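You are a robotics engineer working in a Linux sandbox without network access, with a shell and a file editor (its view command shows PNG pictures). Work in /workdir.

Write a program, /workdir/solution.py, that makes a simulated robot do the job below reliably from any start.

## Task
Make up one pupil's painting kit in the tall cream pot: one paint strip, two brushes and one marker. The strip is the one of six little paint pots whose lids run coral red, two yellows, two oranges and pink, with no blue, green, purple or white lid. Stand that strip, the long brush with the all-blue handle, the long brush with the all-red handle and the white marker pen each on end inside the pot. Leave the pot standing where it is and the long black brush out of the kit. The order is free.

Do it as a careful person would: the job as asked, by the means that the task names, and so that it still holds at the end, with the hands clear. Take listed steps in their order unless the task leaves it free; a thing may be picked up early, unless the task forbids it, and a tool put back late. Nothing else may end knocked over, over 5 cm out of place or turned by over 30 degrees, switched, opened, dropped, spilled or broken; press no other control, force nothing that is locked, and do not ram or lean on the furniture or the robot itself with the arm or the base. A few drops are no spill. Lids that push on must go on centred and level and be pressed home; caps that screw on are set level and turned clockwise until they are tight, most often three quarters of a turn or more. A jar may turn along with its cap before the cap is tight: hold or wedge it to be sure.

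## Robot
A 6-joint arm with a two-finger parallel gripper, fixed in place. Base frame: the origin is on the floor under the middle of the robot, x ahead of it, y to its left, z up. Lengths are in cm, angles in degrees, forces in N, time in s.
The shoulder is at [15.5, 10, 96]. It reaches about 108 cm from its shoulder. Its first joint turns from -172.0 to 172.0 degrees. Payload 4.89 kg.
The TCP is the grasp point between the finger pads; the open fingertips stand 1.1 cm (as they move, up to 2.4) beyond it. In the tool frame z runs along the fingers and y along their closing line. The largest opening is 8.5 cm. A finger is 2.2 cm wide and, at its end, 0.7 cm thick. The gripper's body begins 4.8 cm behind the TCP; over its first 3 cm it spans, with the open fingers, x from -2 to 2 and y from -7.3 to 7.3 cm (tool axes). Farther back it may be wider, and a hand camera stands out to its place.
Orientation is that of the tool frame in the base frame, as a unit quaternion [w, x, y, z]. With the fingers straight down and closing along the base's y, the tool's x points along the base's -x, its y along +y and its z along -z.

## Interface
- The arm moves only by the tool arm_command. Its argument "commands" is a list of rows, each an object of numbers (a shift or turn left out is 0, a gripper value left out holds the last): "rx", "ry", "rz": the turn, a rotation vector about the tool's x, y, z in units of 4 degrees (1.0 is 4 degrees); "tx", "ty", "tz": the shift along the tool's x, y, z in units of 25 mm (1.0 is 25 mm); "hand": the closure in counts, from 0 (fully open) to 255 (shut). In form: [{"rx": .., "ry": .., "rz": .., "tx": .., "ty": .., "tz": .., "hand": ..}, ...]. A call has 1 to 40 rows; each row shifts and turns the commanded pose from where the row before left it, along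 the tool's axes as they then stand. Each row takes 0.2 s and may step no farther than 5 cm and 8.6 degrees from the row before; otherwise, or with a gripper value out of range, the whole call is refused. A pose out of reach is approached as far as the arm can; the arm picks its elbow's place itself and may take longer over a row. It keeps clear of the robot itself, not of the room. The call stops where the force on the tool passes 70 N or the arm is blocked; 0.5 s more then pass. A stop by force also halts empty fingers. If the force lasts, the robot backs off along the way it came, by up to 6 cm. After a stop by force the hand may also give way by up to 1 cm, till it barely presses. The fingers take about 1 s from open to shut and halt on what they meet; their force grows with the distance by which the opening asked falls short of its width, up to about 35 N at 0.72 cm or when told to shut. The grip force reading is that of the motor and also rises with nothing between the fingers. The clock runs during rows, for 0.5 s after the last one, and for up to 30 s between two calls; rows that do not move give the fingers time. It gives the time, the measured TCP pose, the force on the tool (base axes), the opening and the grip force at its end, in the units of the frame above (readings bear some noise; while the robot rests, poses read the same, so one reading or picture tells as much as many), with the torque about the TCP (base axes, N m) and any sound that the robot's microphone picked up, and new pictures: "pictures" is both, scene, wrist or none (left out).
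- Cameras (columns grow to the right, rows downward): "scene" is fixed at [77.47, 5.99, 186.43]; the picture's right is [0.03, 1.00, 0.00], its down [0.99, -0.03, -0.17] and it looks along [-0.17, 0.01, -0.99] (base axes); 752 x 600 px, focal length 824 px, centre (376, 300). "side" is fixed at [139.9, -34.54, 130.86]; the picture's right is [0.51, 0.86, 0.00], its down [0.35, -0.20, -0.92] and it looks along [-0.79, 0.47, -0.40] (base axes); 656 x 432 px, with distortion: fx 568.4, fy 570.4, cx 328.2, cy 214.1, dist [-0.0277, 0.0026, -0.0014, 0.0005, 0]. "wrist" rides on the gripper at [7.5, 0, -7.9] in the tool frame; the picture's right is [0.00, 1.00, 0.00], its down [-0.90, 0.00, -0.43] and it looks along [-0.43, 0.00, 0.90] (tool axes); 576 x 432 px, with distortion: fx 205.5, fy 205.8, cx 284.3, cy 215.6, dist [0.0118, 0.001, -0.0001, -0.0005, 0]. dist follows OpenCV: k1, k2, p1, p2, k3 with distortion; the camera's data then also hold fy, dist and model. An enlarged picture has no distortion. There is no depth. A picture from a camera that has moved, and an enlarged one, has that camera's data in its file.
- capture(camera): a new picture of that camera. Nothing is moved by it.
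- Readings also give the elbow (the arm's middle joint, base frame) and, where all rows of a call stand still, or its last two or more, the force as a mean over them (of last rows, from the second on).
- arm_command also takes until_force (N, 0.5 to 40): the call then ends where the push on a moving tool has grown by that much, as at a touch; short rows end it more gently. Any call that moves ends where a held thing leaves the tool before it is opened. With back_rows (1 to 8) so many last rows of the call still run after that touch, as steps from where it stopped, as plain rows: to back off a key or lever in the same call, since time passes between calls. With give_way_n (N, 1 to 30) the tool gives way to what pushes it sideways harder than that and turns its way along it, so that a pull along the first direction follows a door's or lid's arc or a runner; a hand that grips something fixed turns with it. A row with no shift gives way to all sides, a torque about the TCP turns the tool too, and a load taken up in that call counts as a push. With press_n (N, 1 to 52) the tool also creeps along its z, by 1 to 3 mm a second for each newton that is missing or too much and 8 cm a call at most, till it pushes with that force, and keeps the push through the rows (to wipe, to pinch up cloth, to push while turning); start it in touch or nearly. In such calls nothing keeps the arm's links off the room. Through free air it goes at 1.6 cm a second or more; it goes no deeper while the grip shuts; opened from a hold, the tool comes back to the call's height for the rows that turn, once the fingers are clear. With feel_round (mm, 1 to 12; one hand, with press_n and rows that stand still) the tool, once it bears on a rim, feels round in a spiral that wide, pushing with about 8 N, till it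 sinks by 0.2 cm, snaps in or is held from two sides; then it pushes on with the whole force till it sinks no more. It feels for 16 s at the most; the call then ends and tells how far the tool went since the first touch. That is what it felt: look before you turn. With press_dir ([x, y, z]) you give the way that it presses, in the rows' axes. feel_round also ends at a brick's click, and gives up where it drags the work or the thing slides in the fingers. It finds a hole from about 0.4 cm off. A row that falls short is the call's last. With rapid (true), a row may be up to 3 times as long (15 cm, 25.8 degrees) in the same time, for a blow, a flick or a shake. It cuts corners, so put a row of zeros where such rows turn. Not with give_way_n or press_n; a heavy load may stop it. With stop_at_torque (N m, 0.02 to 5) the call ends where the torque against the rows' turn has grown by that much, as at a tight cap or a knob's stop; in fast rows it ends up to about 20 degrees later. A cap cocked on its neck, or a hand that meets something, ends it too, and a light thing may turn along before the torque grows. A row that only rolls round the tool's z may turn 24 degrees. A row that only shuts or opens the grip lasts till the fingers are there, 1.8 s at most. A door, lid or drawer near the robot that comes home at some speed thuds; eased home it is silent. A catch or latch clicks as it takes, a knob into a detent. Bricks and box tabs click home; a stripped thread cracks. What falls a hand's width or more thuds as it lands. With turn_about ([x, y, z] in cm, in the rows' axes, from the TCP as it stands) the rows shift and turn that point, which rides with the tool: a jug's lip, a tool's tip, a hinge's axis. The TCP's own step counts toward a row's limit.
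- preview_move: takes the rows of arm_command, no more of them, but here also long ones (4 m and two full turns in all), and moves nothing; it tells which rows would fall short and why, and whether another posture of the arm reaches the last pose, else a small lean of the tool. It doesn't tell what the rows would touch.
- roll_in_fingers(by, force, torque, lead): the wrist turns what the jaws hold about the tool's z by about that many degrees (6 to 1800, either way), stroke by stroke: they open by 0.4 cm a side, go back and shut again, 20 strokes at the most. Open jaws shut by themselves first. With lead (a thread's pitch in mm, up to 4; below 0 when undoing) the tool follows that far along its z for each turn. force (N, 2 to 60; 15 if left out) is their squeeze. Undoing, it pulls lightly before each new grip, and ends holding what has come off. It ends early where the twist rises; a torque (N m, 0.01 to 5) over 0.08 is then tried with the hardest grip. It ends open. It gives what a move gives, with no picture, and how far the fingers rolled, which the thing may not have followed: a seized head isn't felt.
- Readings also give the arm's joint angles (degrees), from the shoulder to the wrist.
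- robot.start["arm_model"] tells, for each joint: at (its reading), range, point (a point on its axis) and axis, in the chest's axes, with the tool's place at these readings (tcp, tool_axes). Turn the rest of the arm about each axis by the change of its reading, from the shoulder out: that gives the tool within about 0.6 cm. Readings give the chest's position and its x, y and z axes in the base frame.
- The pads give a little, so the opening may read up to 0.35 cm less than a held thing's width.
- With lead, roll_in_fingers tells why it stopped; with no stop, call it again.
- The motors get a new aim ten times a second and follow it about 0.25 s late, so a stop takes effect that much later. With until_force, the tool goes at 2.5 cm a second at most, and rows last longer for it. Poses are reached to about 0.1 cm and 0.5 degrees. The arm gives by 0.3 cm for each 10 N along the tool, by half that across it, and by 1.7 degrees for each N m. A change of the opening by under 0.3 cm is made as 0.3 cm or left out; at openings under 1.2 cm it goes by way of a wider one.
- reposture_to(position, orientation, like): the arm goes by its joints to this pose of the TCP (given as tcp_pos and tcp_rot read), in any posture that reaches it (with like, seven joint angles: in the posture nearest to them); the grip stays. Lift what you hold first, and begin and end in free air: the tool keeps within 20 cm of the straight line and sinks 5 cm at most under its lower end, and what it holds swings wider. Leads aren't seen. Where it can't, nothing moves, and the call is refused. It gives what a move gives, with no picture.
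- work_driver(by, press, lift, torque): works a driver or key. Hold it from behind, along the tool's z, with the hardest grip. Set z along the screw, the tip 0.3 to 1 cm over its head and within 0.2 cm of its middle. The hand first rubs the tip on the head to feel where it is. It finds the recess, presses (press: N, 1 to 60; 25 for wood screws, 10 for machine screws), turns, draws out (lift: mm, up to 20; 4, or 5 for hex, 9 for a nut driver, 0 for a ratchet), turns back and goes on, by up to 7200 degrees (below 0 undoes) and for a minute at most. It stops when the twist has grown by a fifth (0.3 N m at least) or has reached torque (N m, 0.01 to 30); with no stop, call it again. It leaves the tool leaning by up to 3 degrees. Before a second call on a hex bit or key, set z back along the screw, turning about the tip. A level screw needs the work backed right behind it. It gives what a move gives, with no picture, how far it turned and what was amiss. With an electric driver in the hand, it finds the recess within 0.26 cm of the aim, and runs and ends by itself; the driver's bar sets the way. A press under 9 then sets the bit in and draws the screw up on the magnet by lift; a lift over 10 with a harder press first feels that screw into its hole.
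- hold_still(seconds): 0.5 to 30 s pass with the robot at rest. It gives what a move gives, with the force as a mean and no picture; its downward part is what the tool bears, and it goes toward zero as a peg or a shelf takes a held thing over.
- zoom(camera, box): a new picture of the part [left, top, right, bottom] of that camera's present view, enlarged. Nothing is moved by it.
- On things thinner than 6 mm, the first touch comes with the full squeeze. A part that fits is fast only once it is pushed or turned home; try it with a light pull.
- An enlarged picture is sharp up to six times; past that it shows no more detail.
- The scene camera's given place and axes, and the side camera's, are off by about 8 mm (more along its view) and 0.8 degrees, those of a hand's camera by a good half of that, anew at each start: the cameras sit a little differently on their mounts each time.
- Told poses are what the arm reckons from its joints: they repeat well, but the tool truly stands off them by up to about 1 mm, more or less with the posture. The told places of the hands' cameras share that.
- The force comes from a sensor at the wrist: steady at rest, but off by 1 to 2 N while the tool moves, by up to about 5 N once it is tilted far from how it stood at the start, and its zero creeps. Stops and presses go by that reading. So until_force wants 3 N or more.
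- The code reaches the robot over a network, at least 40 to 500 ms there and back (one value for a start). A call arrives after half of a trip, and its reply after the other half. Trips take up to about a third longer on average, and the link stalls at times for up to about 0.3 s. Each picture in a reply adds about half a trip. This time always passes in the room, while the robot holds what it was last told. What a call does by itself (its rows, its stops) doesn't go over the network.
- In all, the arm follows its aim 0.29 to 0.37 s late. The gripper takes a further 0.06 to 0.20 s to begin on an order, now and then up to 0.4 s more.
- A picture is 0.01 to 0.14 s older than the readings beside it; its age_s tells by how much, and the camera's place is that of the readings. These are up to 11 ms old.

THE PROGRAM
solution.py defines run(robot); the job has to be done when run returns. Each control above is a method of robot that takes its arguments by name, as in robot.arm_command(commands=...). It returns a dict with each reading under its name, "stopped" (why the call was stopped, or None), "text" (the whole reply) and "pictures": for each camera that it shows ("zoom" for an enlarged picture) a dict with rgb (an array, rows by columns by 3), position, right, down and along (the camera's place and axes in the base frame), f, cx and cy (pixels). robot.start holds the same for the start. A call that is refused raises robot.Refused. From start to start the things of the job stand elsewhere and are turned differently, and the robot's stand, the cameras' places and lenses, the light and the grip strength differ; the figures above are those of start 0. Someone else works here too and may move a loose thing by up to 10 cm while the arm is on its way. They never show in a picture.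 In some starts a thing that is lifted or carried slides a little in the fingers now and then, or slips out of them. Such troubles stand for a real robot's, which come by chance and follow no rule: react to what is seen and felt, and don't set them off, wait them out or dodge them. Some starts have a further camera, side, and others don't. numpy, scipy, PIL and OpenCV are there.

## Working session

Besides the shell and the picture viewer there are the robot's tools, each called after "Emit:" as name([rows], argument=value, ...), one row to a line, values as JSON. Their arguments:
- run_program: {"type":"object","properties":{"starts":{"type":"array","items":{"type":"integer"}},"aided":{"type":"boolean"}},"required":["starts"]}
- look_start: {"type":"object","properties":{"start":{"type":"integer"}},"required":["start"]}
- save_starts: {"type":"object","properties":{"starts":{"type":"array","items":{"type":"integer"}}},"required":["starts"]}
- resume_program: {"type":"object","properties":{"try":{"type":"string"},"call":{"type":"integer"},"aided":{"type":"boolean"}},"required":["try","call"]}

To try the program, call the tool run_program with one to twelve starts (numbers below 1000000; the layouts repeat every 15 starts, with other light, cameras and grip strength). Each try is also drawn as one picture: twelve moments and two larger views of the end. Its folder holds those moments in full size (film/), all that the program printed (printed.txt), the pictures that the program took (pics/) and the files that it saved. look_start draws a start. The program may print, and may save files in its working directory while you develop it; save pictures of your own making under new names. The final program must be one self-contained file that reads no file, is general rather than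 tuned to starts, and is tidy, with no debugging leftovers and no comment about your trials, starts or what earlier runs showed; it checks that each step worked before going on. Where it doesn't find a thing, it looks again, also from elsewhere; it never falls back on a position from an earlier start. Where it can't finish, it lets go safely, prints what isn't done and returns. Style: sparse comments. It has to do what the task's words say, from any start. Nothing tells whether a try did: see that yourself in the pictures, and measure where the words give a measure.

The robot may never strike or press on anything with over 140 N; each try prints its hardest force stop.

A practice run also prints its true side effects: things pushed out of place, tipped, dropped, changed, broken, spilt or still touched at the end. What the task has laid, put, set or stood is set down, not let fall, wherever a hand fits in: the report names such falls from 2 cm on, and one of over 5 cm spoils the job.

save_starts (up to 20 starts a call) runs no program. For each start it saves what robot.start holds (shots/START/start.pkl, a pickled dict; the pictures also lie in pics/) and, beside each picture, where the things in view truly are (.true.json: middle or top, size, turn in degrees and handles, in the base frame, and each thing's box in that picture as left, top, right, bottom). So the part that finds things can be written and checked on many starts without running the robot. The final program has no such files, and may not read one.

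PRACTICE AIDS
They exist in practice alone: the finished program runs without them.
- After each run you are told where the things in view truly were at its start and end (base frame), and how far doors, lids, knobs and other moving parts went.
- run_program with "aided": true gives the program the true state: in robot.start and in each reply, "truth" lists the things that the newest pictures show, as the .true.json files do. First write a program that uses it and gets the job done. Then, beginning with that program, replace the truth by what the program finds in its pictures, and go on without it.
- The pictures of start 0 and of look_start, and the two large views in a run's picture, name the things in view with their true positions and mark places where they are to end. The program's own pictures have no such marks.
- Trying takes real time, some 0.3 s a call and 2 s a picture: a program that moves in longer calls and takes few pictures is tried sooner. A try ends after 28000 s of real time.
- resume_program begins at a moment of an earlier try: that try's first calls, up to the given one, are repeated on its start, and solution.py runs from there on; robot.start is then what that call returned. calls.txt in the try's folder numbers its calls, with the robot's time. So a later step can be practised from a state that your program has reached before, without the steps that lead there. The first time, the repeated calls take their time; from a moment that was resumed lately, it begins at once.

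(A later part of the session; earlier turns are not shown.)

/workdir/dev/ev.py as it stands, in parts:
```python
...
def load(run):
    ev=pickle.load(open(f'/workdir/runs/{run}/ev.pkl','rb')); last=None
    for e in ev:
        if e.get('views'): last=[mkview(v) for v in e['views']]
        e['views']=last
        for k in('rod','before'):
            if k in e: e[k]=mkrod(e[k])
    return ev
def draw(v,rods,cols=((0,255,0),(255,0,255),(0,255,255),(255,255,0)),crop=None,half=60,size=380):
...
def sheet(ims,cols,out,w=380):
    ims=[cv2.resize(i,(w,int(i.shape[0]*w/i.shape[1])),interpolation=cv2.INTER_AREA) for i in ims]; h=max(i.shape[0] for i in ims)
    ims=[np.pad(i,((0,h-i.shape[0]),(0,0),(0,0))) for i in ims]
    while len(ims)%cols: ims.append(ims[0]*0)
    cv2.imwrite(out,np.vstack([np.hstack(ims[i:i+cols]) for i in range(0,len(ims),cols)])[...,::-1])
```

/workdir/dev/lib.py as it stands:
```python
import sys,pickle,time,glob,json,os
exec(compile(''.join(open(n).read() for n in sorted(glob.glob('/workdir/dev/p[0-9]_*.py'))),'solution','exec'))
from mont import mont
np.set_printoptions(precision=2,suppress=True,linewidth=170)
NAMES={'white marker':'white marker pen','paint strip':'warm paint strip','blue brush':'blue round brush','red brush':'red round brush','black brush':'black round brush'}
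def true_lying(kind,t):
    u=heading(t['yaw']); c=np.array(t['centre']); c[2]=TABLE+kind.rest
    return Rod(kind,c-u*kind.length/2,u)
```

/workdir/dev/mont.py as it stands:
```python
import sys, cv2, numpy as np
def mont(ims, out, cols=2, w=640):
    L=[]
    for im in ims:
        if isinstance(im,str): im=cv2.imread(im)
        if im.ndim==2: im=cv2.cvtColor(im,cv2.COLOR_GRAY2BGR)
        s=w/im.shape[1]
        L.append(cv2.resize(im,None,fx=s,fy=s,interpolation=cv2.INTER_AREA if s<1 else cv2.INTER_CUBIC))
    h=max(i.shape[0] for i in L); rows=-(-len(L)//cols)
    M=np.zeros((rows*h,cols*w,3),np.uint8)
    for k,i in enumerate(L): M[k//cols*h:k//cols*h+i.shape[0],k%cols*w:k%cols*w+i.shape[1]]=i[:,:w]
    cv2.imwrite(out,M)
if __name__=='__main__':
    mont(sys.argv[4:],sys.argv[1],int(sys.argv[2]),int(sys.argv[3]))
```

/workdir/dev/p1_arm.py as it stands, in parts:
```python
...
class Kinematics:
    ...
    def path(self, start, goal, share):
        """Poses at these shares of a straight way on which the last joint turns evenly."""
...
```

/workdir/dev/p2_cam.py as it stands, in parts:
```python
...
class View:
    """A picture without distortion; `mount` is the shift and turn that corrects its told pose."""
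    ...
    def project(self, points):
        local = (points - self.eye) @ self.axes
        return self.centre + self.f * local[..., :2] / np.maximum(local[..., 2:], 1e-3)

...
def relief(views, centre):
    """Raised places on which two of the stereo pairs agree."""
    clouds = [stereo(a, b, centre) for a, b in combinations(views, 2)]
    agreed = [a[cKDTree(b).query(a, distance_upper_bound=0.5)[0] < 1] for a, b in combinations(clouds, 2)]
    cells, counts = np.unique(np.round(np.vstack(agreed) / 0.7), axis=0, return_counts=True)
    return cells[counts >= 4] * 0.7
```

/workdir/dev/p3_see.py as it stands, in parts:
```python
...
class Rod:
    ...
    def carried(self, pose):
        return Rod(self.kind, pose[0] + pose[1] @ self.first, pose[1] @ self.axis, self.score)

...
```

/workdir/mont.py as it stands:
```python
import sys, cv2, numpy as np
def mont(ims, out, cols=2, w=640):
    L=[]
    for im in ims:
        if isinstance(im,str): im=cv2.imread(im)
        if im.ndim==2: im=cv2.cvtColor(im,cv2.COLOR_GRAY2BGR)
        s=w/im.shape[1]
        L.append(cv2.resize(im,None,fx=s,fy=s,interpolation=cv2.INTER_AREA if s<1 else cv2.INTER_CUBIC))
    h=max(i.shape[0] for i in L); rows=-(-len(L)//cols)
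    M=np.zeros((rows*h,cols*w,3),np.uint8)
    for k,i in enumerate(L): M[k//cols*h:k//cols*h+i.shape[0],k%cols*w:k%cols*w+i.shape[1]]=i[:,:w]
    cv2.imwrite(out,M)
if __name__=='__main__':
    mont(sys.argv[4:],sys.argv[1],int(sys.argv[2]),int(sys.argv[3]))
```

```bash
cd /workdir; cat dev/lg.py dev/ev.py dev/ed.py; ls runs/011_start11; cut -c1-230 runs/011_start11/log.txt | grep -v 'in hand' | tail -70
```

```text
import re,sys
run,a,b=sys.argv[1],int(sys.argv[2]),int(sys.argv[3]); pat=sys.argv[4] if len(sys.argv)>4 else '.'; n=0
for l in open(f'/workdir/runs/{run}/log.txt'):
    m=re.match(r'\[(\d+) ',l); n=int(m.group(1)) if m else n
    if a<=n<=b and re.search(pat,l):
        l=re.sub(r'stopped in row (\d+): the force on the tool changed by as much *a?',r'touch r\1',re.sub(' +',' ',l.strip())).replace('[ ','[').replace(' ]',']')
        print(l[:int(sys.argv[5]) if len(sys.argv)>5 else 150])
from lib import *
import pickle,cv2,glob
def mkview(d):
    v=View.__new__(View); v.rgb=cv2.imdecode(d['jpg'],1); v.size=np.array(v.rgb.shape[1::-1]); v.mount=d['mount']; v.f=d['f']; v.centre=d['centre']; v.told_eye=d['told_eye']; v.told_axes=d['told_axes']; return v
KINDS={k.name:k for k in (*KIT,BLACK_BRUSH)}
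def mkrod(r): return None if r is None else Rod(KINDS[r[0]],r[1],r[2],r[3])
def load(run):
    ev=pickle.load(open(f'/workdir/runs/{run}/ev.pkl','rb')); last=None
    for e in ev:
        if e.get('views'): last=[mkview(v) for v in e['views']]
        e['views']=last
        for k in('rod','before'):
            if k in e: e[k]=mkrod(e[k])
    return ev
def draw(v,rods,cols=((0,255,0),(255,0,255),(0,255,255),(255,255,0)),crop=None,half=60,size=380):
    im=v.rgb.copy(); s=1; o=np.zeros(2)
    if crop is not None:
        c=v.project(crop); o=np.round(c-half); s=size/(2*half)
        im=cv2.warpAffine(im,np.float32([[s,0,-s*o[0]+(s-1)/2],[0,s,-s*o[1]+(s-1)/2]]),(size,size),flags=cv2.INTER_CUBIC)
    for r,c in zip(rods,cols):
        if r is None: continue
        al=np.linspace(0,r.kind.length,12); P=r.at(al); n=unit(np.cross(r.axis,r.first-v.eye))
        for k in(-1,1):
            for q in (v.project(P+k*r.kind.radius(al)[:,None]*n)-o)*s+(s-1)/2: cv2.circle(im,tuple(int(round(x)) for x in np.clip(q,-1e4,1e4)),1,c,-1)
    return im
def sheet(ims,cols,out,w=380):
    ims=[cv2.resize(i,(w,int(i.shape[0]*w/i.shape[1])),interpolation=cv2.INTER_AREA) for i in ims]; h=max(i.shape[0] for i in ims)
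    ims=[np.pad(i,((0,h-i.shape[0]),(0,0),(0,0))) for i in ims]
    while len(ims)%cols: ims.append(ims[0]*0)
    cv2.imwrite(out,np.vstack([np.hstack(ims[i:i+cols]) for i in range(0,len(ims),cols)])[...,::-1])
import os
def sub(path,a,b):
    path='/workdir/dev/'+path; s=open(path).read(); assert s.count(a)==1,(path,a,s.count(a)); open(path,'w').write(s.replace(a,b))
def between(path,a,b,new):
    path='/workdir/dev/'+path; s=open(path).read(); i=s.index(a); j=s.index(b,i) if b else len(s); open(path,'w').write(s[:i]+new+s[j:])
H,A,C,S,P,J,L='p0_head.py','p1_arm.py','p2_cam.py','p3_see.py','p4_plan.py','p5_job.py','log.py'
calls.txt
ev.pkl
film
film.png
log.txt
pics
printed.txt
solution.py
[30 70s]    width 1.5 [82.41, -41.19, 77.65] [-44.  66.   0.  42. 102.  66.  75.]
[32 74s] place cost 0.75 foot [ 0.  -0.3] axis [-0.03 -0.16  0.99] toolz [-0.22 -0.8  -0.56] q [ 18.  44.  75.  79. 134. 139.] clear [1.18 2.67] free 9.00 z 88.21
[35 80s] held white marker mid [ 53.81   9.98 102.16] az 75 el 76 low 95.4 sc 0.63 | err [0.01 0.18 0.16] yaw -103.0 tilt 104 z [95.0, 109.0] gap 0.03
[35 80s]   was white marker mid [ 53.81   9.97 102.16] az 75 el 76 low 95.4 sc 0.00 | err [0.01 0.17 0.16] yaw -103.0 tilt 104 z [95.0, 109.0]
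[35 80s] place cost 0.54 foot [ 0.  -0.3] axis [-0.03 -0.16  0.99] toolz [-0.63 -0.56 -0.53] q [ 12.  56.  50.  52. 115. 157.] clear [0.94 2.5 ] free 9.00 z 88.16
[39 83s] pot [64.21 16.2 ] 0.58 err [-0.09 -0.1 ] [0.0, 1.16]
[42 93s]    stop: stopped in row 15: the force on the tool changed by as much  [65.29, 15.24, 88.48] [-0.5, -0.5, 3.4] 1.43
[44 97s]    width 2.72 [65.32, 15.25, 88.59] [ 12.  56.   0.  49.  51. 115. 157.]
[55 115s] pot [64.26 16.25] 1.24 err [-0.04 -0.05] [1.24, 1.22, 1.37, 1.23, 1.14]
[55 115s] stand white marker mid [63.85 14.06 82.79] az -106 el 82 low 75.9 sc 0.40 | err [-0.05 -0.34  0.19] yaw 76.0 tilt 82 z [75.5, 89.7]
[56 115s] lying 1 paint strip mid [46.92 -3.57 75.71] az 59 el 1 low 75.6 sc 0.39 | err [-0.38 -0.07 -0.09] yaw 58.0 tilt 0 z [75.0, 76.6]
[62 132s] lying 3 paint strip mid [47.19 -3.52 75.8 ] az 58 el 0 low 75.8 sc 0.68 | err [-0.11 -0.02  0.  ] yaw 58.0 tilt 0 z [75.0, 76.6]
[62 132s] grip Grip(foot=-1, hold=13.9, tilt=25, camera=1) q [-50.  13. 145. 150.  66.  71.] clear [3.04 2.71] 0s
[63 132s]    width 4.11 [50.2, -6.63, 111.04] [-24.  -3.   0.  96.  84.  93. -19.]
[65 155s] near paint strip mid [47.08 -3.51 75.79] az 58 el 0 low 75.8 sc 0.68 | err [-0.22 -0.01 -0.01] yaw 58.0 tilt 0 z [75.0, 76.6] gap 0.14
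[67 158s] near paint strip mid [47.09 -3.41 75.84] az 57 el 0 low 75.8 sc 0.73 | err [-0.21  0.09  0.04] yaw 58.0 tilt 0 z [75.0, 76.6] gap 0.09
[70 161s]    stop: stopped in row 9: the force on the tool changed by as much a [43.73, -8.68, 77.44] [-0.5, 0.1, -0.3] 4.11
[72 165s]    width 2.52 [43.74, -8.71, 77.63] [-50.  13.   0. 145. 150.  66.  71.]
[74 168s] place cost 1.25 foot [0.3 1.2] axis [ 0.09 -0.13  0.99] toolz [-0.05 -0.85 -0.53] q [ 21.  42.  78.  86. 140. 124.] clear [1.29 3.5 ] free 0.65 z 89.98
[77 173s] held paint strip mid [ 53.59  15.83 103.54] az 78 el 67 low 96.0 sc 0.24 | err [ 0.09 -0.17  0.14] yaw -100.0 tilt 111 z [95.5, 111.4] gap 1.32
[77 173s]   was paint strip mid [ 53.57  16.36 103.35] az 74 el 72 low 95.6 sc 0.00 | err [ 0.07  0.36 -0.05] yaw -100.0 tilt 111 z [95.5, 111.4]
[77 173s] place cost 0.91 foot [0.6 1.2] axis [-0.16 -0.03  0.99] toolz [-0.34 -0.73 -0.59] q [ 19.  45.  66.  68. 126. 157.] clear [1.66 3.5 ] free 0.76 z 90.10
[81 176s] pot [64.2  16.22] 0.64 err [-0.1  -0.08] [0.08, 1.21]
[84 186s]    stop: stopped in row 16: the force on the tool changed by as much  [63.47, 18.55, 89.97] [-0.7, 0.6, 3.2] 2.52
[86 191s]    width 3.88 [63.44, 18.53, 90.04] [ 19.  45.   0.  67.  68. 126. 157.]
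[97 209s] pot [64.28 16.26] 0.9 err [-0.02 -0.04] [0.94, 0.93, 1.02, 0.81, 0.81]
[97 209s] stand paint strip mid [63.01 17.03 83.66] az -171 el 73 low 75.9 sc 0.09 | err [0.21 0.03 0.26] yaw 19.0 tilt 76 z [75.2, 91.6]
[97 209s] stand white marker mid [63.89 13.84 83.39] az -118 el 84 low 76.4 sc 0.37 | err [-0.01 -0.56  0.79] yaw 76.0 tilt 82 z [75.5, 89.7]
[98 209s] lying 1 blue brush mid [81.5  28.24 75.42] az -129 el 0 low 75.4 sc 0.28 | err [-0.2   0.24 -0.08] yaw -130.0 tilt 1 z [74.8, 76.1]
[104 231s] lying 3 blue brush mid [81.57 27.79 75.29] az -129 el 1 low 75.2 sc 0.55 | err [-0.13 -0.21 -0.21] yaw -130.0 tilt 1 z [74.8, 76.1]
[104 231s] lying 3 red brush mid [78.48 30.61 75.29] az -130 el 1 low 75.2 sc 0.70 | err [-0.12 -0.09 -0.21] yaw -130.0 tilt 1 z [74.8, 76.1]
[104 231s] lying 3 black brush mid [75.36 33.28 75.3 ] az -130 el 1 low 75.2 sc 0.66 | err [-0.24 -0.22 -0.2 ] yaw -130.0 tilt 1 z [74.8, 76.1]
[104 231s] grip Grip(foot=1, hold=15.0, tilt=8, camera=1) q [  7.  48.  80. 133.  84. 136.] clear [1.65 3.05] 1s
[105 231s]    width 2.41 [77.98, 23.99, 112.62] [  8.  34.   0.  49.  87.  89. -12.]
[107 254s] near blue brush mid [81.18 27.6  75.25] az -129 el 1 low 75.1 sc 0.85 | err [-0.52 -0.4  -0.25] yaw -130.0 tilt 1 z [74.8, 76.1] gap 0.45
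[109 257s] near blue brush mid [81.07 27.33 75.23] az -129 el 1 low 75.1 sc 0.94 | err [-0.63 -0.67 -0.27] yaw -130.0 tilt 1 z [74.8, 76.1] gap 0.68
[112 261s]    stop: stopped in row 9: the force on the tool changed by as much a [78.61, 24.27, 77.5] [-0.2, -0.3, -0.4] 2.41
[114 264s]    width 0.95 [78.56, 24.32, 77.53] [  6.  48.   0.  80. 133.  84. 136.]
[116 267s] place cost 1.73 foot [ 1.5 -1.5] axis [0.06 0.16 0.99] toolz [-0.51  0.82 -0.25] q [ -14.   53.   61.   43.   48. -158.] clear [1.94 1.9 ] free 0.90 z 90.73
[119 275s] held blue brush mid [ 74.08  15.51 105.02] az 114 el 36 low 98.9 sc 0.54 | err [-0.12  0.21 -0.18] yaw 114.0 tilt 37 z [98.5, 111.8] gap 0.01
[119 275s]   was blue brush mid [ 74.08  15.51 105.02] az 114 el 36 low 98.9 sc 0.00 | err [-0.12  0.21 -0.18] yaw 114.0 tilt 37 z [98.5, 111.8]
[119 275s] place cost 0.90 foot [ 1.5 -1.5] axis [0.06 0.16 0.99] toolz [-0.51  0.82 -0.25] q [ -14.   53.   61.   43.   48. -158.] clear [1.94 1.9 ] free 0.90 z 90.73
[123 279s] pot [64.04 16.14] 0.18 err [-0.26 -0.16] [0.0, 0.36]
[126 289s]    stop: stopped in row 15: the force on the tool changed by as much  [67.97, 15.22, 90.97] [-0.7, -0.6, 0.8] 0.95
[128 294s]    width 2.31 [68.04, 15.31, 91.06] [ -14.   53.    0.   60.   42.   48. -159.]
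[139 311s] pot [64.27 16.24] 0.8 err [-0.03 -0.06] [0.84, 0.69, 0.88, 0.77, 0.83]
[139 311s] stand paint strip mid [62.97 16.97 83.53] az -172 el 73 low 75.7 sc 0.09 | err [ 0.17 -0.13  0.13] yaw 19.0 tilt 76 z [75.2, 91.6]
[139 311s] stand white marker mid [63.38 13.98 83.36] az -120 el 83 low 76.4 sc 0.36 | err [-0.02 -0.52  0.76] yaw 74.0 tilt 81 z [75.5, 89.7]
[139 311s] stand blue brush mid [65.54 18.58 85.13] az 77 el 65 low 75.6 sc 0.42 | err [-0.06  0.08  0.23] yaw 77.0 tilt 61 z [75.4, 94.4]
[145 338s] lying 3 red brush mid [78.45 30.62 75.36] az -129 el 1 low 75.3 sc 0.69 | err [-0.15 -0.08 -0.14] yaw -130.0 tilt 1 z [74.8, 76.1]
[145 338s] lying 3 black brush mid [75.38 33.33 75.3 ] az -130 el 1 low 75.2 sc 0.66 | err [-0.22 -0.17 -0.2 ] yaw -130.0 tilt 1 z [74.8, 76.1]
[145 338s] grip Grip(foot=1, hold=15.0, tilt=-6, camera=1) q [ 12.  50.  72. 118.  94. 142.] clear [1.56 1.81] 1s
[146 338s]    width 2.28 [76.78, 26.94, 112.31] [ 10.  36.   0.  45.  83.  90. -12.]
[148 355s] near red brush mid [78.18 30.42 75.32] az -130 el 1 low 75.2 sc 0.86 | err [-0.42 -0.28 -0.18] yaw -130.0 tilt 1 z [74.8, 76.1] gap 0.35
[150 358s] near red brush mid [77.92 30.05 75.3 ] az -130 el 0 low 75.2 sc 0.74 | err [-0.68 -0.65 -0.2 ] yaw -130.0 tilt 1 z [74.8, 76.1] gap 0.78
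[153 362s]    stop: stopped in row 7: the force on the tool changed by as much a [75.56, 27.16, 77.47] [-0.1, -0.4, 0.7] 2.31
[155 365s]    width 0.92 [75.49, 27.06, 77.49] [ 12.  50.   0.  72. 117.  93. 142.]
[157 368s] place cost 2.73 foot [ 1.2 -2.1] axis [0.09 0.27 0.96] toolz [-0.52  0.85 -0.1 ] q [ -14.   58.   55.   31.   45. -162.] clear [1.85 1.85] free 0.46 z 90.31
[161 379s] held red brush mid [ 58.66  14.08 105.84] az -23 el 69 low 96.2 sc 0.09 | err [-0.84  2.48  2.34] yaw 92.0 tilt 69 z [93.9, 113.2] gap 9.59
[161 379s]   was red brush mid [ 59.43  11.74 103.6 ] az 93 el 64 low 94.3 sc 0.00 | err [-0.07  0.14  0.1 ] yaw 92.0 tilt 69 z [93.9, 113.2]
[161 379s] place cost 1.02 foot [ 1.8 -1.5] axis [0.03 0.16 0.99] toolz [-0.61  0.49 -0.63] q [  -7.   48.   61.   62.   66. -149.] clear [1.43 2.49] free 0.77 z 89.31
[165 383s] pot [64.28 16.36] 0.12 err [-0.02  0.06] [0.26, -0.03]
[168 393s]    stop: stopped in row 18: the force on the tool changed by as much  [67.78, 15.66, 88.91] [0.0, -2.3, 0.0] 0.92
[170 398s]    width 2.24 [67.76, 15.63, 89.04] [  -7.   48.    0.   62.   63.   66. -149.]
[181 417s] pot [64.28 16.24] 0.8 err [-0.02 -0.06] [0.83, 0.74, 0.87, 0.78, 0.79]
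[181 417s] stand paint strip mid [62.81 16.72 83.6 ] az -180 el 75 low 75.7 sc 0.09 | err [ 0.01 -0.38  0.2 ] yaw 19.0 tilt 76 z [75.2, 91.6]
[181 417s] stand white marker mid [63.46 13.98 82.8 ] az -118 el 83 low 75.8 sc 0.36 | err [ 0.06 -0.52  0.2 ] yaw 75.0 tilt 81 z [75.5, 89.7]
[181 417s] stand blue brush mid [65.51 18.58 85.13] az 77 el 64 low 75.6 sc 0.42 | err [-0.09  0.08  0.23] yaw 77.0 tilt 61 z [75.4, 94.4]
[181 417s] stand red brush mid [61.39 17.03 85.88] az 135 el 85 low 75.6 sc 0.13 | err [-12.81   4.53  10.48] yaw 113.0 tilt 60 z [74.6, 76.1]
the kit stands in the pot
```

```bash
cd /workdir/dev; cat t_held.py; cat lib.py; cat > /tmp/a.py <<'E'
import sys; sys.path.insert(0,'/workdir/dev')
from ev import *
ims=[]
for run in ['011_start11','011_start9','011_start10']:
  for e in load(run):
    if e['what']=='held':
        v=e['views'][0]; ims.append(draw(v,[e['rod'].carried(e['pose']),e['before'].carried(e['pose'])]))
sheet(ims,4,'/workdir/v/a.png',w=420)
E
python3 /tmp/a.py; cd ..; python3 dev/t_held.py 011_start7 011_start8 011_start9 011_start10 011_start11 011_start12
```

```text
from ev import *
rng=np.random.default_rng(1)
for run in sys.argv[1:]:
    ev=load(run); prior={}; cnt={}
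    for e in ev:
        if e['what']=='near': prior={}
        if e['what']=='held':
            k=e['rod'].kind; b=prior.setdefault(k.name,e['before']); cnt[k.name]=cnt.get(k.name,0)+1
            if cnt[k.name]>2: continue
            p,R=e['pose']; t=(np.array(e['truth'][NAMES[k.name]]['centre'])-p)@R; v=e['views'][-1]
            t0=time.time(); r=fit_held(b,e['pose'],v); t0=time.time()-t0
            out=f"{run[-3:]} {k.name[:5]} prior {(b.middle-t)[::2]} fit {(r.middle-t)[::2]} sc {r.score:.2f} ang {np.degrees(np.arccos(abs(unit(r.carried(e['pose']).middle-v.eye)@R@r.axis))):.0f} |"
            for sl,sw in((1.5,0),(0,10),(-1,-15)):
                pad=b.at(-b.first@b.axis); Q=Rotation.from_euler('y',sw,degrees=True)
                b2=Rod(k,pad+Q.apply(b.first-pad+sl*b.axis),Q.apply(b.axis)); r2=fit_held(b2,e['pose'],v); out+=f' {r2.gap(r):.1f}'
            print(out,f'{t0:.1f}s')
import sys,pickle,time,glob,json,os
exec(compile(''.join(open(n).read() for n in sorted(glob.glob('/workdir/dev/p[0-9]_*.py'))),'solution','exec'))
from mont import mont
np.set_printoptions(precision=2,suppress=True,linewidth=170)
NAMES={'white marker':'white marker pen','paint strip':'warm paint strip','blue brush':'blue round brush','red brush':'red round brush','black brush':'black round brush'}
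def true_lying(kind,t):
    u=heading(t['yaw']); c=np.array(t['centre']); c[2]=TABLE+kind.rest
    return Rod(kind,c-u*kind.length/2,u)
rt7 white prior [0.13 0.18] fit [0.13 0.18] sc 0.53 ang 63 | 0.1 0.1 0.4 0.7s
rt7 paint prior [-0.17 -0.21] fit [0.03 0.02] sc 0.32 ang 49 | 0.6 0.1 0.2 0.4s
rt7 blue  prior [-0.39 -0.  ] fit [-0.08 -0.04] sc 0.69 ang 40 | 0.1 0.1 0.8 0.9s
rt7 red b prior [0.21 0.31] fit [0.24 0.12] sc 0.72 ang 35 | 1.5 0.1 0.4 0.9s
rt8 white prior [0.07 0.05] fit [ 0.09 -0.  ] sc 0.67 ang 38 | 0.1 0.1 0.4 0.6s
rt8 paint prior [-0.05 -0.09] fit [-0.07 -0.04] sc 0.25 ang 41 | 0.0 0.1 0.6 0.4s
rt8 blue  prior [0.13 0.29] fit [0.12 0.21] sc 0.84 ang 31 | 0.1 0.1 1.0 0.9s
rt8 red b prior [0.25 0.19] fit [0.24 0.15] sc 0.87 ang 35 | 0.0 0.1 1.0 0.9s
rt9 white prior [ 0.01 -0.07] fit [ 0.17 -0.11] sc 0.86 ang 51 | 0.2 0.1 0.9 0.8s
rt9 paint prior [ 0.   -0.17] fit [-0.02 -0.1 ] sc 0.32 ang 30 | 0.2 0.1 1.0 0.5s
rt9 blue  prior [0.07 0.26] fit [0.08 0.16] sc 0.62 ang 27 | 0.4 0.1 1.0 0.9s
rt9 red b prior [0.2  0.06] fit [0.19 0.09] sc 0.55 ang 53 | 0.7 0.1 0.4 0.9s
t10 white prior [-0.13  0.26] fit [-0.03  0.04] sc 0.64 ang 32 | 0.4 0.0 0.6 0.6s
t10 paint prior [-0.02 -0.01] fit [-0.02 -0.01] sc 0.19 ang 33 | 0.0 0.2 1.0 0.5s
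t10 blue  prior [-0.    0.19] fit [-0.    0.19] sc 0.10 ang 18 | 1.5 4.2 4.5 1.0s
t10 red b prior [0.15 0.17] fit [0.15 0.09] sc 0.34 ang 14 | 1.5 0.1 1.0 1.0s
t11 white prior [-0.13 -0.19] fit [-0.12 -0.2 ] sc 0.63 ang 37 | 0.7 0.1 0.3 0.8s
t11 paint prior [ 0.1  -0.35] fit [-0.17  0.15] sc 0.24 ang 47 | 1.2 0.1 0.1 0.5s
t11 blue  prior [-0.14  0.27] fit [-0.14  0.27] sc 0.54 ang 79 | 0.0 0.3 0.3 1.0s
t11 red b prior [-0.15  0.12] fit [-3.06  1.72] sc 0.09 ang 14 | 1.2 4.4 0.7 0.9s
t12 white prior [0.03 0.1 ] fit [0.03 0.09] sc 0.57 ang 43 | 0.1 0.1 0.1 0.8s
t12 paint prior [-0.1  0.2] fit [-0.1  0.2] sc 0.17 ang 40 | 0.3 0.2 1.0 0.5s
t12 blue  prior [-0.15  0.2 ] fit [-0.15  0.21] sc 0.65 ang 41 | 0.3 0.1 0.5 1.0s
t12 red b prior [-0.23  0.27] fit [-0.22  0.25] sc 0.64 ang 40 | 0.1 0.1 1.0 1.0s
```

View /workdir/v/a.png

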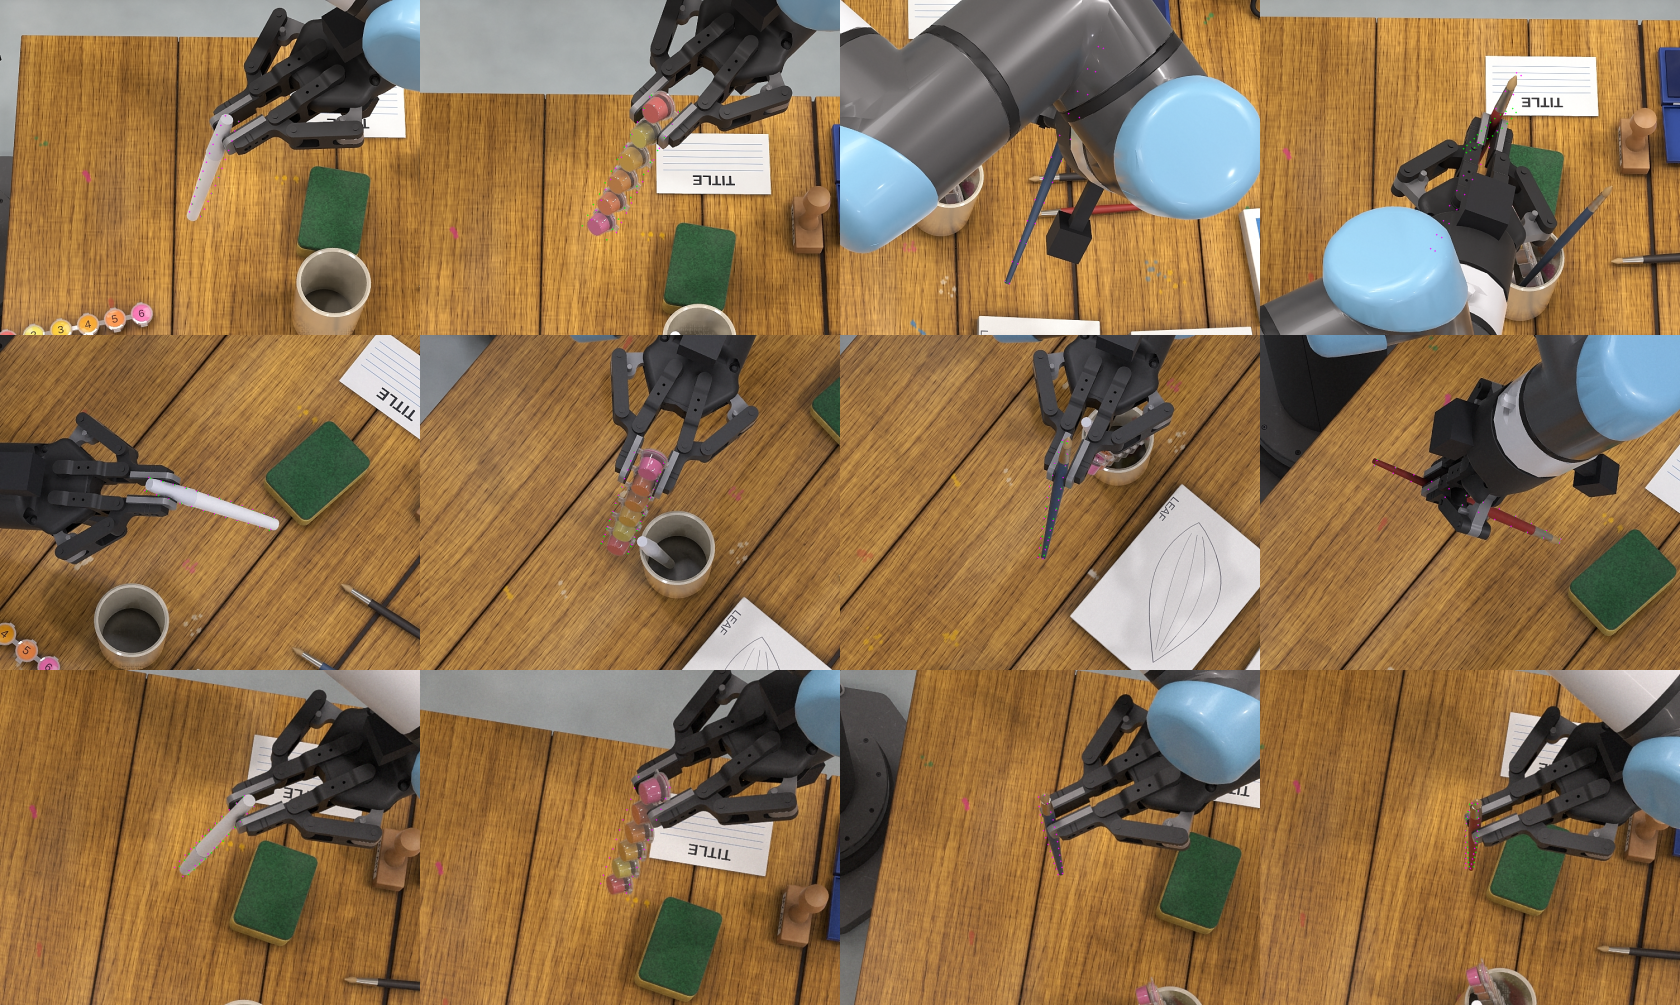

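```bash
cd /workdir; cat > /tmp/b.py <<'E'
import re,glob,numpy as np,sys
for f in sorted(glob.glob('runs/011_*/log.txt')):
    prev=None; out=[]
    for l in open(f):
        if 'width' in l: prev=None
        m=re.search(r'\[(\d+) .*in hand \[([^\]]*)\] est \[([^\]]*)\] w ([\d.]+)',l)
        if m:
            t=np.array(m.group(2).split(),float)
            if prev is not None and np.abs(t-prev).max()>0.22: out.append(f"{m.group(1)}:{np.round(t-prev,1)} w{m.group(4)}")
            prev=t
    print(f[5:16],out)
E
python3 /tmp/b.py; python3 dev/lg.py 011_start9 50 100 '^(?!.*in hand)' 170 | head -40; echo; python3 dev/lg.py 011_start10 0 40 '^(?!.*in hand)' 170 | head -22
```

```text
011_start10 ['42:[ 0.3 -0.  -0. ] w1.44', '176:[-0.   0.  -0.3] w1.0']
011_start11 ['79:[ 0.1  0.  -0.3] w2.52']
011_start12 []
011_start7/ []
011_start8/ []
011_start9/ []
[51 144s] stop: touch r15[69.11, 6.61, 88.37] [-0.1, -2.0, 1.3] 1.44
[53 149s] width 2.82 [69.11, 6.59, 88.48] [8. 51. 0. 60. 66. 130. 144.]
[64 166s] pot [68.56 7.3] 1.31 err [0.16 0.1] [1.34, 1.38, 1.39, 1.14, 1.29]
[64 166s] stand white marker mid [68.47 4.99 83.39] az -91 el 83 low 76.4 sc 0.41 | err [0.17 -0.21 0.79] yaw 91.0 tilt 80 z [75.6, 89.7]
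[67 181s] lying 1 paint strip mid [65.82 -6.59 75.69] az 46 el 1 low 75.6 sc 0.51 | err [0.02 0.01 -0.11] yaw 46.0 tilt 0 z [75.0, 76.6]
[73 189s] lying 3 paint strip mid [65.95 -6.52 75.8] az 46 el 0 low 75.8 sc 0.76 | err [0.15 0.08 -0.] yaw 46.0 tilt 0 z [75.0, 76.6]
[73 189s] grip Grip(foot=-1, hold=13.9, tilt=25, camera=1) q [-36. 29. 121. 155. 65. 99.] clear [9.5 3.21] 0s
[74 189s] width 4.13 [69.04, -9.72, 111.1] [-20. 24. 0. 64. 79. 92. -14.]
[76 205s] near paint strip mid [65.81 -6.48 75.8] az 46 el 0 low 75.8 sc 0.82 | err [0.01 0.12 0.] yaw 46.0 tilt 0 z [75.0, 76.6] gap 0.19
[78 208s] near paint strip mid [65.75 -6.39 75.87] az 46 el 0 low 75.8 sc 0.74 | err [-0.05 0.21 0.07] yaw 46.0 tilt 0 z [75.0, 76.6] gap 0.14
[81 211s] stop: touch r9 [61.49, -10.82, 77.46] [-1.0, 1.5, 0.2] 4.13
[83 215s] width 2.56 [61.43, -10.79, 77.64] [-36. 29. 0. 122. 155. 65. 99.]
[84 216s] stop: stopped in row 5: the held thing left the tool; the commande [61.4, -10.78, 85.91] [-1.0, 1.0, -0.9] 0.0
paint strip: it slipped out of the fingers
[95 234s] pot [68.54 7.29] 1.35 err [0.14 0.09] [1.37, 1.41, 1.43, 1.22, 1.36]
[95 234s] stand paint strip mid [68.16 6.6 83.87] az -7 el 77 low 75.9 sc 0.02 | err [2.86 13.2 8.07] yaw 45.0 tilt 0 z [75.0, 76.6]
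[95 234s] stand white marker mid [68.46 4.93 83.41] az -92 el 84 low 76.5 sc 0.41 | err [0.16 -0.27 0.81] yaw 91.0 tilt 80 z [75.6, 89.7]
[98 253s] lying 1 paint strip mid [65.32 -6.63 75.79] az 46 el 0 low 75.8 sc 0.51 | err [0.02 -0.03 -0.01] yaw 45.0 tilt 0 z [75.0, 76.6]

[1 0s] pot [73.7 9.59] 0.89 err [2.1 2.19] [0.89]
[13 21s] calib 1237 0.028 [-0.08 -0.22 -0.3 0.04 0.24 0.36] [-0.89 0.69 0.98 0.58 -0.85 -0.62] 17s
[13 21s] pot [71.63 7.64] 1.26 err [0.03 0.24] [1.32, 1.28, 1.29, 1.21, 1.19]
[14 21s] lying 1 white marker mid [105.52 33.95 76.53] az 52 el 7 low 75.7 sc 0.18 | err [19.32 75.45 0.83] yaw 171.0 tilt 0 z [75.0, 76.5]
[16 50s] lying 1 white marker mid [86.46 -41.26 75.69] az -9 el 0 low 75.7 sc 0.87 | err [0.26 0.24 -0.01] yaw 171.0 tilt 0 z [75.0, 76.5]
[22 60s] lying 3 white marker mid [86.37 -41.31 75.68] az 171 el 1 low 75.6 sc 0.84 | err [0.17 0.19 -0.02] yaw 171.0 tilt 0 z [75.0, 76.5]
[22 60s] lying 3 blue brush mid [88.43 -41.66 75.42] az 170 el 0 low 75.4 sc 0.15 | err [2.53 -62.56 -0.08] yaw -150.0 tilt 1 z [74.8, 76.1]
white marker: no grip on it is within reach and clear of the other things
[28 76s] lying 3 white marker mid [86.4 -41.29 75.6] az 171 el 1 low 75.5 sc 0.84 | err [0.2 0.21 -0.1] yaw 171.0 tilt 0 z [75.0, 76.5]
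[28 76s] lying 3 blue brush mid [88.41 -41.62 75.42] az 170 el 0 low 75.4 sc 0.15 | err [2.51 -62.52 -0.08] yaw -150.0 tilt 1 z [74.8, 76.1]
[28 76s] grip Grip(foot=1, hold=12.0, tilt=25, camera=1) q [-41. 55. 74. 151. 77. 150.] clear [9.5 3.21] 0s
[29 76s] width 2.83 [75.56, -38.78, 113.92] [-40. 35. 0. 48. 95. 87. -12.]
[31 93s] near white marker mid [86.23 -41.34 75.62] az 171 el 1 low 75.5 sc 0.82 | err [0.03 0.16 -0.08] yaw 171.0 tilt 0 z [75.0, 76.5] gap 0.19
[33 96s] near white marker mid [86.25 -41.31 75.62] az 171 el 1 low 75.6 sc 0.69 | err [0.05 0.19 -0.08] yaw 171.0 tilt 0 z [75.0, 76.5] gap 0.15
[36 100s] stop: touch r8 [81.03, -40.5, 77.63] [0.0, -0.6, 1.6] 2.83
[38 103s] width 1.48 [81.02, -40.51, 77.74] [-41. 55. 0. 74. 150. 77. 150.]
[40 106s] place cost 0.73 foot [0. -0.3] axis [-0.03 -0.16 0.99] toolz [-0.22 -0.79 -0.57] q [10. 47. 70. 85. 138. 129.] clear [1.15 2.67] free 9.00 z 88.17
```

```bash
cd /workdir; python3 dev/lg.py 011_start9 98 112 '^(?!.*in hand)' 170 | head -12; python3 dev/lg.py 011_start10 38 47 'in hand' 170;  python3 dev/lg.py 011_start10 170 180 '.' 170; python3 dev/lg.py 011_start11 72 84 'in hand' 170; ls runs/011_start10/pics | head -30 | tr '\n' ' '; ls runs/011_start10/pics | wc -l
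```

```text
[98 253s] lying 1 paint strip mid [65.32 -6.63 75.79] az 46 el 0 low 75.8 sc 0.51 | err [0.02 -0.03 -0.01] yaw 45.0 tilt 0 z [75.0, 76.6]
[104 260s] lying 3 paint strip mid [65.43 -6.55 75.79] az 45 el 0 low 75.8 sc 0.75 | err [0.13 0.05 -0.01] yaw 45.0 tilt 0 z [75.0, 76.6]
paint strip: no grip on it is within reach and clear of the other things
[110 281s] lying 3 paint strip mid [65.41 -6.58 75.79] az 45 el 0 low 75.8 sc 0.77 | err [0.11 0.02 -0.01] yaw 45.0 tilt 0 z [75.0, 76.6]
[110 281s] grip Grip(foot=1, hold=12.4, tilt=15, camera=1) q [-11. 39. 93. 124. 102. -55.] clear [4.29 0.91] 0s
[111 281s] width 4.16 [68.64, -9.64, 111.11] [-20. 23. 0. 65. 80. 92. -14.]
[40 104s] in hand [3.9 0.05 4.] est [4.02 0. 4.23] w 1.48 z [86.9, 88.4] [-41. 46. 0. 72. 138. 77. 150.]
[42 106s] in hand [4.15 0.01 3.97] est [4.02 0. 4.23] w 1.44 z [94.8, 108.9] [21. 38. 0. 64. 30. 142. 166.]
[45 114s] in hand [4.14 0.03 3.98] est [4.12 0. 4.01] w 1.44 z [92.1, 106.2] [6. 49. 0. 39. 44. 132. 143.]
[170 423s] held red brush mid [59.53 8.56 104.63] az -102 el 79 low 94.5 sc 0.34 | err [-0.07 -0.04 -0.17] yaw -107.0 tilt 81 z [94.5, 115.1] gap 0.34
[170 423s] was red brush mid [59.5 8.48 104.62] az -101 el 81 low 94.4 sc 0.00 | err [-0.1 -0.12 -0.18] yaw -107.0 tilt 81 z [94.5, 115.1]
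[170 423s] place cost 4.50 foot [1.8 0.6] axis [-0.09 -0.22 0.97] toolz [-0.24 -0.94 -0.26] q [13. 58. 54. 52. 149. 155.] clear [0.08 2.11] free 0.48 z 89.48
[172 423s] in hand [3.25 0.07 2.23] est [3.39 0. 2.32] w 1.0 z [92.1, 112.5] [10. 45. 0. 52. 40. 152. 153.]
[174 427s] pot [71.73 7.52] 0.41 err [0.13 0.12] [0.0, 0.82]
[176 427s] in hand [3.24 0.09 1.95] est [3.39 0. 2.32] w 1.0 z [77.6, 97.6] [12. 56. 0. 54. 50. 150. 156.]
[177 437s] stop: touch r17[72.71, 7.5, 89.2] [-2.9, -1.6, 5.9] 1.0
[179 442s] width 2.33 [72.71, 7.48, 89.32] [13. 58. 0. 54. 52. 149. 155.]
[74 166s] in hand [4.76 -0.01 4.53] est [4.88 0. 4.28] w 2.52 z [86.2, 89.0] [-50. -8. 0. 138. 122. 66. 71.]
[76 168s] in hand [4.68 -0.09 4.62] est [4.88 0. 4.28] w 2.52 z [95.5, 111.4] [30. 33. 0. 72. 30. 148. 161.]
[79 173s] in hand [4.79 -0.09 4.35] est [4.61 0. 4.79] w 2.52 z [92.1, 108.6] [19. 36. 0. 57. 50. 125. 157.]
[83 176s] in hand [4.79 -0.08 4.38] est [4.61 0. 4.79] w 2.52 z [77.5, 94.0] [19. 44. 0. 66. 67. 126. 157.]
000_scene.json 000_scene.png 000_side.json 000_side.png 000_wrist.json 000_wrist.png 001_zoom.json 001_zoom.png 004_zoom.json 004_zoom.png 006_zoom.json 006_zoom.png 008_zoom.json 008_zoom.png 011_zoom.json 011_zoom.png 013_zoom.json 013_zoom.png 016_zoom.json 016_zoom.png 017_zoom.json 017_zoom.png 021_zoom.json 021_zoom.png 024_zoom.json 024_zoom.png 026_zoom.json 026_zoom.png 028_zoom.json 028_zoom.png 172
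```

```bash
cd /workdir; cat runs/011_start10/pics/021_zoom.json | head -c 600; echo; sed -n 14,32p runs/011_start10/calls.txt | cut -c1-100; grep calib runs/011_start9/log.txt;  sed -n 97,113p runs/011_start9/calls.txt | cut -c1-100; ls runs/011_start9/pics | grep png | tr '\n' ' ' | cut -c1-1500
```

```text
{"position": [74.36, -19.81, 191.97], "right": [0.5789, 0.8154, 0.0], "down": [0.8113, -0.5759, -0.1007], "along": [-0.0821, 0.0583, -0.9949], "f": 630.8, "cx": 376.0, "cy": 300.0, "age_s": 0.085}
14 42.7 s zoom
15 49.5 s arm_command
16 49.7 s zoom
17 57.2 s arm_command
18 57.4 s zoom
19 58.7 s arm_command
20 58.9 s zoom
21 60.2 s arm_command
22 60.3 s zoom
23 72.8 s arm_command
24 73.0 s zoom
25 74.3 s arm_command
26 74.5 s zoom
27 75.8 s arm_command
28 76.0 s zoom
29 87.7 s arm_command
30 92.8 s arm_command
31 92.9 s zoom
32 95.6 s arm_command
[13 16s] calib 1213 0.03 [-0.08  0.1  -0.15  0.06  0.07 -0.05] [ 0.61 -0.78  3.16  0.44 -0.86  0.53] 17s
97 252.8 s arm_command
98 252.9 s zoom
99 257.9 s arm_command
100 258.0 s zoom
101 259.2 s arm_command
102 259.3 s zoom
103 260.4 s arm_command
104 260.6 s zoom
105 278.2 s arm_command
106 278.3 s zoom
107 279.5 s arm_command
108 279.6 s zoom
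109 280.8 s arm_command
110 280.9 s zoom
111 298.0 s arm_command
112 300.1 s arm_command
113 300.2 s zoom
000_scene.png 000_side.png 000_wrist.png 001_zoom.png 003_zoom.png 005_zoom.png 008_zoom.png 010_zoom.png 013_zoom.png 015_zoom.png 016_zoom.png 019_zoom.png 022_zoom.png 024_zoom.png 028_zoom.png 031_zoom.png 039_zoom.png 042_zoom.png 045_zoom.png 048_zoom.png 050_zoom.png 053_zoom.png 056_zoom.png 059_zoom.png 060_zoom.png 061_zoom.png 064_zoom.png 071_zoom.png 073_zoom.png 075_zoom.png 077_zoom.png 080_zoom.png 081_zoom.png 084_zoom.png 087_zoom.png 089_zoom.png 091_zoom.png 095_zoom.png 097_zoom.png 107_zoom.png 109_zoom.png 112_zoom.png 114_zoom.png 116_zoom.png 117_zoom.png 120_zoom.png 122_zoom.png 124_zoom.png 126_zoom.png 129_zoom.png 131_zoom.png 133_zoom.png 137_zoom.png 139_zoom.png 146_zoom.png 149_zoom.png 150_zoom.png 152_zoom.png 153_zoom.png 154_zoom.png 156_zoom.png 163_zoom.png 165_zoom.png 167_zoom.png 169_zoom.png 172_zoom.png 173_zoom.png 176_zoom.png 178_zoom.png 180_zoom.png 184_zoom.png 186_zoom.png 193_zoom.png 196_zoom.png 197_zoom.png 199_zoom.png 200_zoom.png 201_zoom.png 203_zoom.png 210_zoom.png 212_zoom.png 214_zoom.png 216_zoom.png 218_zoom.png 221_zoom.png 223_zoom.png 225_zoom.png 228_zoom.png 230_zoom.png 238_zoom.png 240_zoom.png 241_zoom.png 243_zoom.png 244_zoom.png 245_zoom.png 248_zoom.png 254_zoom.png 256_zoom.png 258_zoom.png 260_zoom.png 262_zoom.png 
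```

```bash
cd /workdir/dev; cat >> ev.py <<'E'
def zooms(run):
    import re
    calls=[int(l.split()[0]) for l in open(f'/workdir/runs/{run}/calls.txt') if l.split()[-1]=='zoom']
    files=sorted(glob.glob(f'/workdir/runs/{run}/pics/*_zoom.png'),key=lambda s:int(os.path.basename(s).split('_')[0]))
    l=[l for l in open(f'/workdir/runs/{run}/log.txt') if 'calib' in l][-1]
    m=[np.array(x.split(),float) for x in re.findall(r'\[([^\]]*)\]',l)[1:3]]
    fm=dict(zip(calls,files))
    def get(n):
        d=json.load(open(fm[n][:-3]+'json')); d['rgb']=cv2.imread(fm[n])[...,::-1].copy()
        return View(d,m[1] if d['position'][2]>160 else m[0])
    get.calls=calls; get.ok=len(calls)==len(files)
    return get
E
cat > /tmp/a.py <<'E'
import sys; sys.path.insert(0,'/workdir/dev')
from ev import *
ims=[]
for run,ns,c in [('011_start10',(18,20,22),(86.4,-41.3,75)),('011_start10',(24,26,28),(86.4,-41.3,75)),('011_start9',(100,102,104),(65.4,-6.5,75))]:
    z=zooms(run); vs=[z(n) for n in ns]; print(z.ok,[v.eye for v in vs])
    tops=relief(vs,np.array(c)); im=vs[0].rgb.copy()
    for t,q in zip(tops,vs[0].project(tops)):
        h=min(1,(t[2]-75)/10); cv2.circle(im,tuple(int(x) for x in q),1,(int(255*h),int(255*(1-h)),255*(t[2]>88)),-1)
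    ims.append(im); print(len(tops),tops[tops[:,2]>80][::10][:12].tolist())
sheet(ims,3,'/workdir/v/a.png',w=576)
E
python3 /tmp/a.py
```

```text
True [array([ 72.7 , -34.07, 120.34]), array([ 69.53, -29.39, 120.3 ]), array([ 66.97, -34.37, 120.38])]Traceback (most recent call last):
  File "/tmp/a.py", line 8, in <module>
    h=min(1,(t[2]-75)/10); cv2.circle(im,tuple(int(x) for x in q),1,(int(255*h),int(255*(1-h)),255*(t[2]>88)),-1)
                           ~~~~~~~~~~^^^^^^^^^^^^^^^^^^^^^^^^^^^^^^^^^^^^^^^^^^^^^^^^^^^^^^^^^^^^^^^^^^^^^^^^^^^^
cv2.error: OpenCV(4.12.0) :-1: error: (-5:Bad argument) in function 'circle'
> Overload resolution failed:
>  - Scalar value for argument 'color' is not numeric
>  - Scalar value for argument 'color' is not numeric
```

```bash
cd /workdir/dev; sed -i 's/255\*(t\[2\]>88))/255*int(t[2]>88))/' /tmp/a.py; python3 /tmp/a.py | cut -c1-600
```

```text
True [array([ 72.7 , -34.07, 120.34]), array([ 69.53, -29.39, 120.3 ]), array([ 66.97, -34.37, 120.38])]
533 [[69.3, -42.0, 102.19999999999999], [97.3, -16.799999999999997, 81.19999999999999], [98.0, -16.799999999999997, 80.5], [98.69999999999999, -17.5, 80.5], [99.39999999999999, -16.799999999999997, 80.5], [100.1, -14.7, 81.19999999999999], [105.69999999999999, -13.299999999999999, 81.19999999999999], [106.39999999999999, -13.299999999999999, 80.5], [107.1, -13.299999999999999, 81.19999999999999], [108.5, -13.299999999999999, 80.5], [109.19999999999999, -11.2, 80.5], [110.6, -10.5, 80.5]]
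True [array([ 72.46, -34.16, 120.39]), array([ 69.42, -29.6 , 120.31]), array([ 66.92, -34.33, 120.39])]
495 [[97.3, -18.2, 80.5], [98.0, -18.2, 81.19999999999999], [98.69999999999999, -18.9, 80.5], [99.39999999999999, -18.9, 80.5], [100.1, -19.599999999999998, 81.19999999999999], [105.0, -10.5, 80.5], [105.69999999999999, -10.5, 81.19999999999999], [107.1, -13.299999999999999, 80.5], [107.8, -12.6, 81.19999999999999], [108.5, -10.5, 81.19999999999999], [109.89999999999999, -11.2, 81.19999999999999], [111.3, -11.2, 80.5]]
True [array([ 67.13,  -6.95, 120.32]), array([ 62.81,  -3.54, 120.53]), array([ 62.25,  -9.09, 120.51])]
1334 [[56.0, -16.799999999999997, 102.19999999999999], [56.699999999999996, -16.099999999999998, 101.5], [58.099999999999994, -18.2, 102.19999999999999], [58.8, -15.399999999999999, 102.19999999999999], [65.1, 7.0, 84.69999999999999], [65.8, 5.6, 84.69999999999999], [65.8, 8.399999999999999, 84.0], [66.5, 5.6, 84.69999999999999], [67.19999999999999, 4.199999999999999, 84.69999999999999], [67.19999999999999, 10.5, 85.39999999999999], [67.89999999999999, 9.1, 84.0], [68.6, 4.8999999999999995, 89.6]]
```

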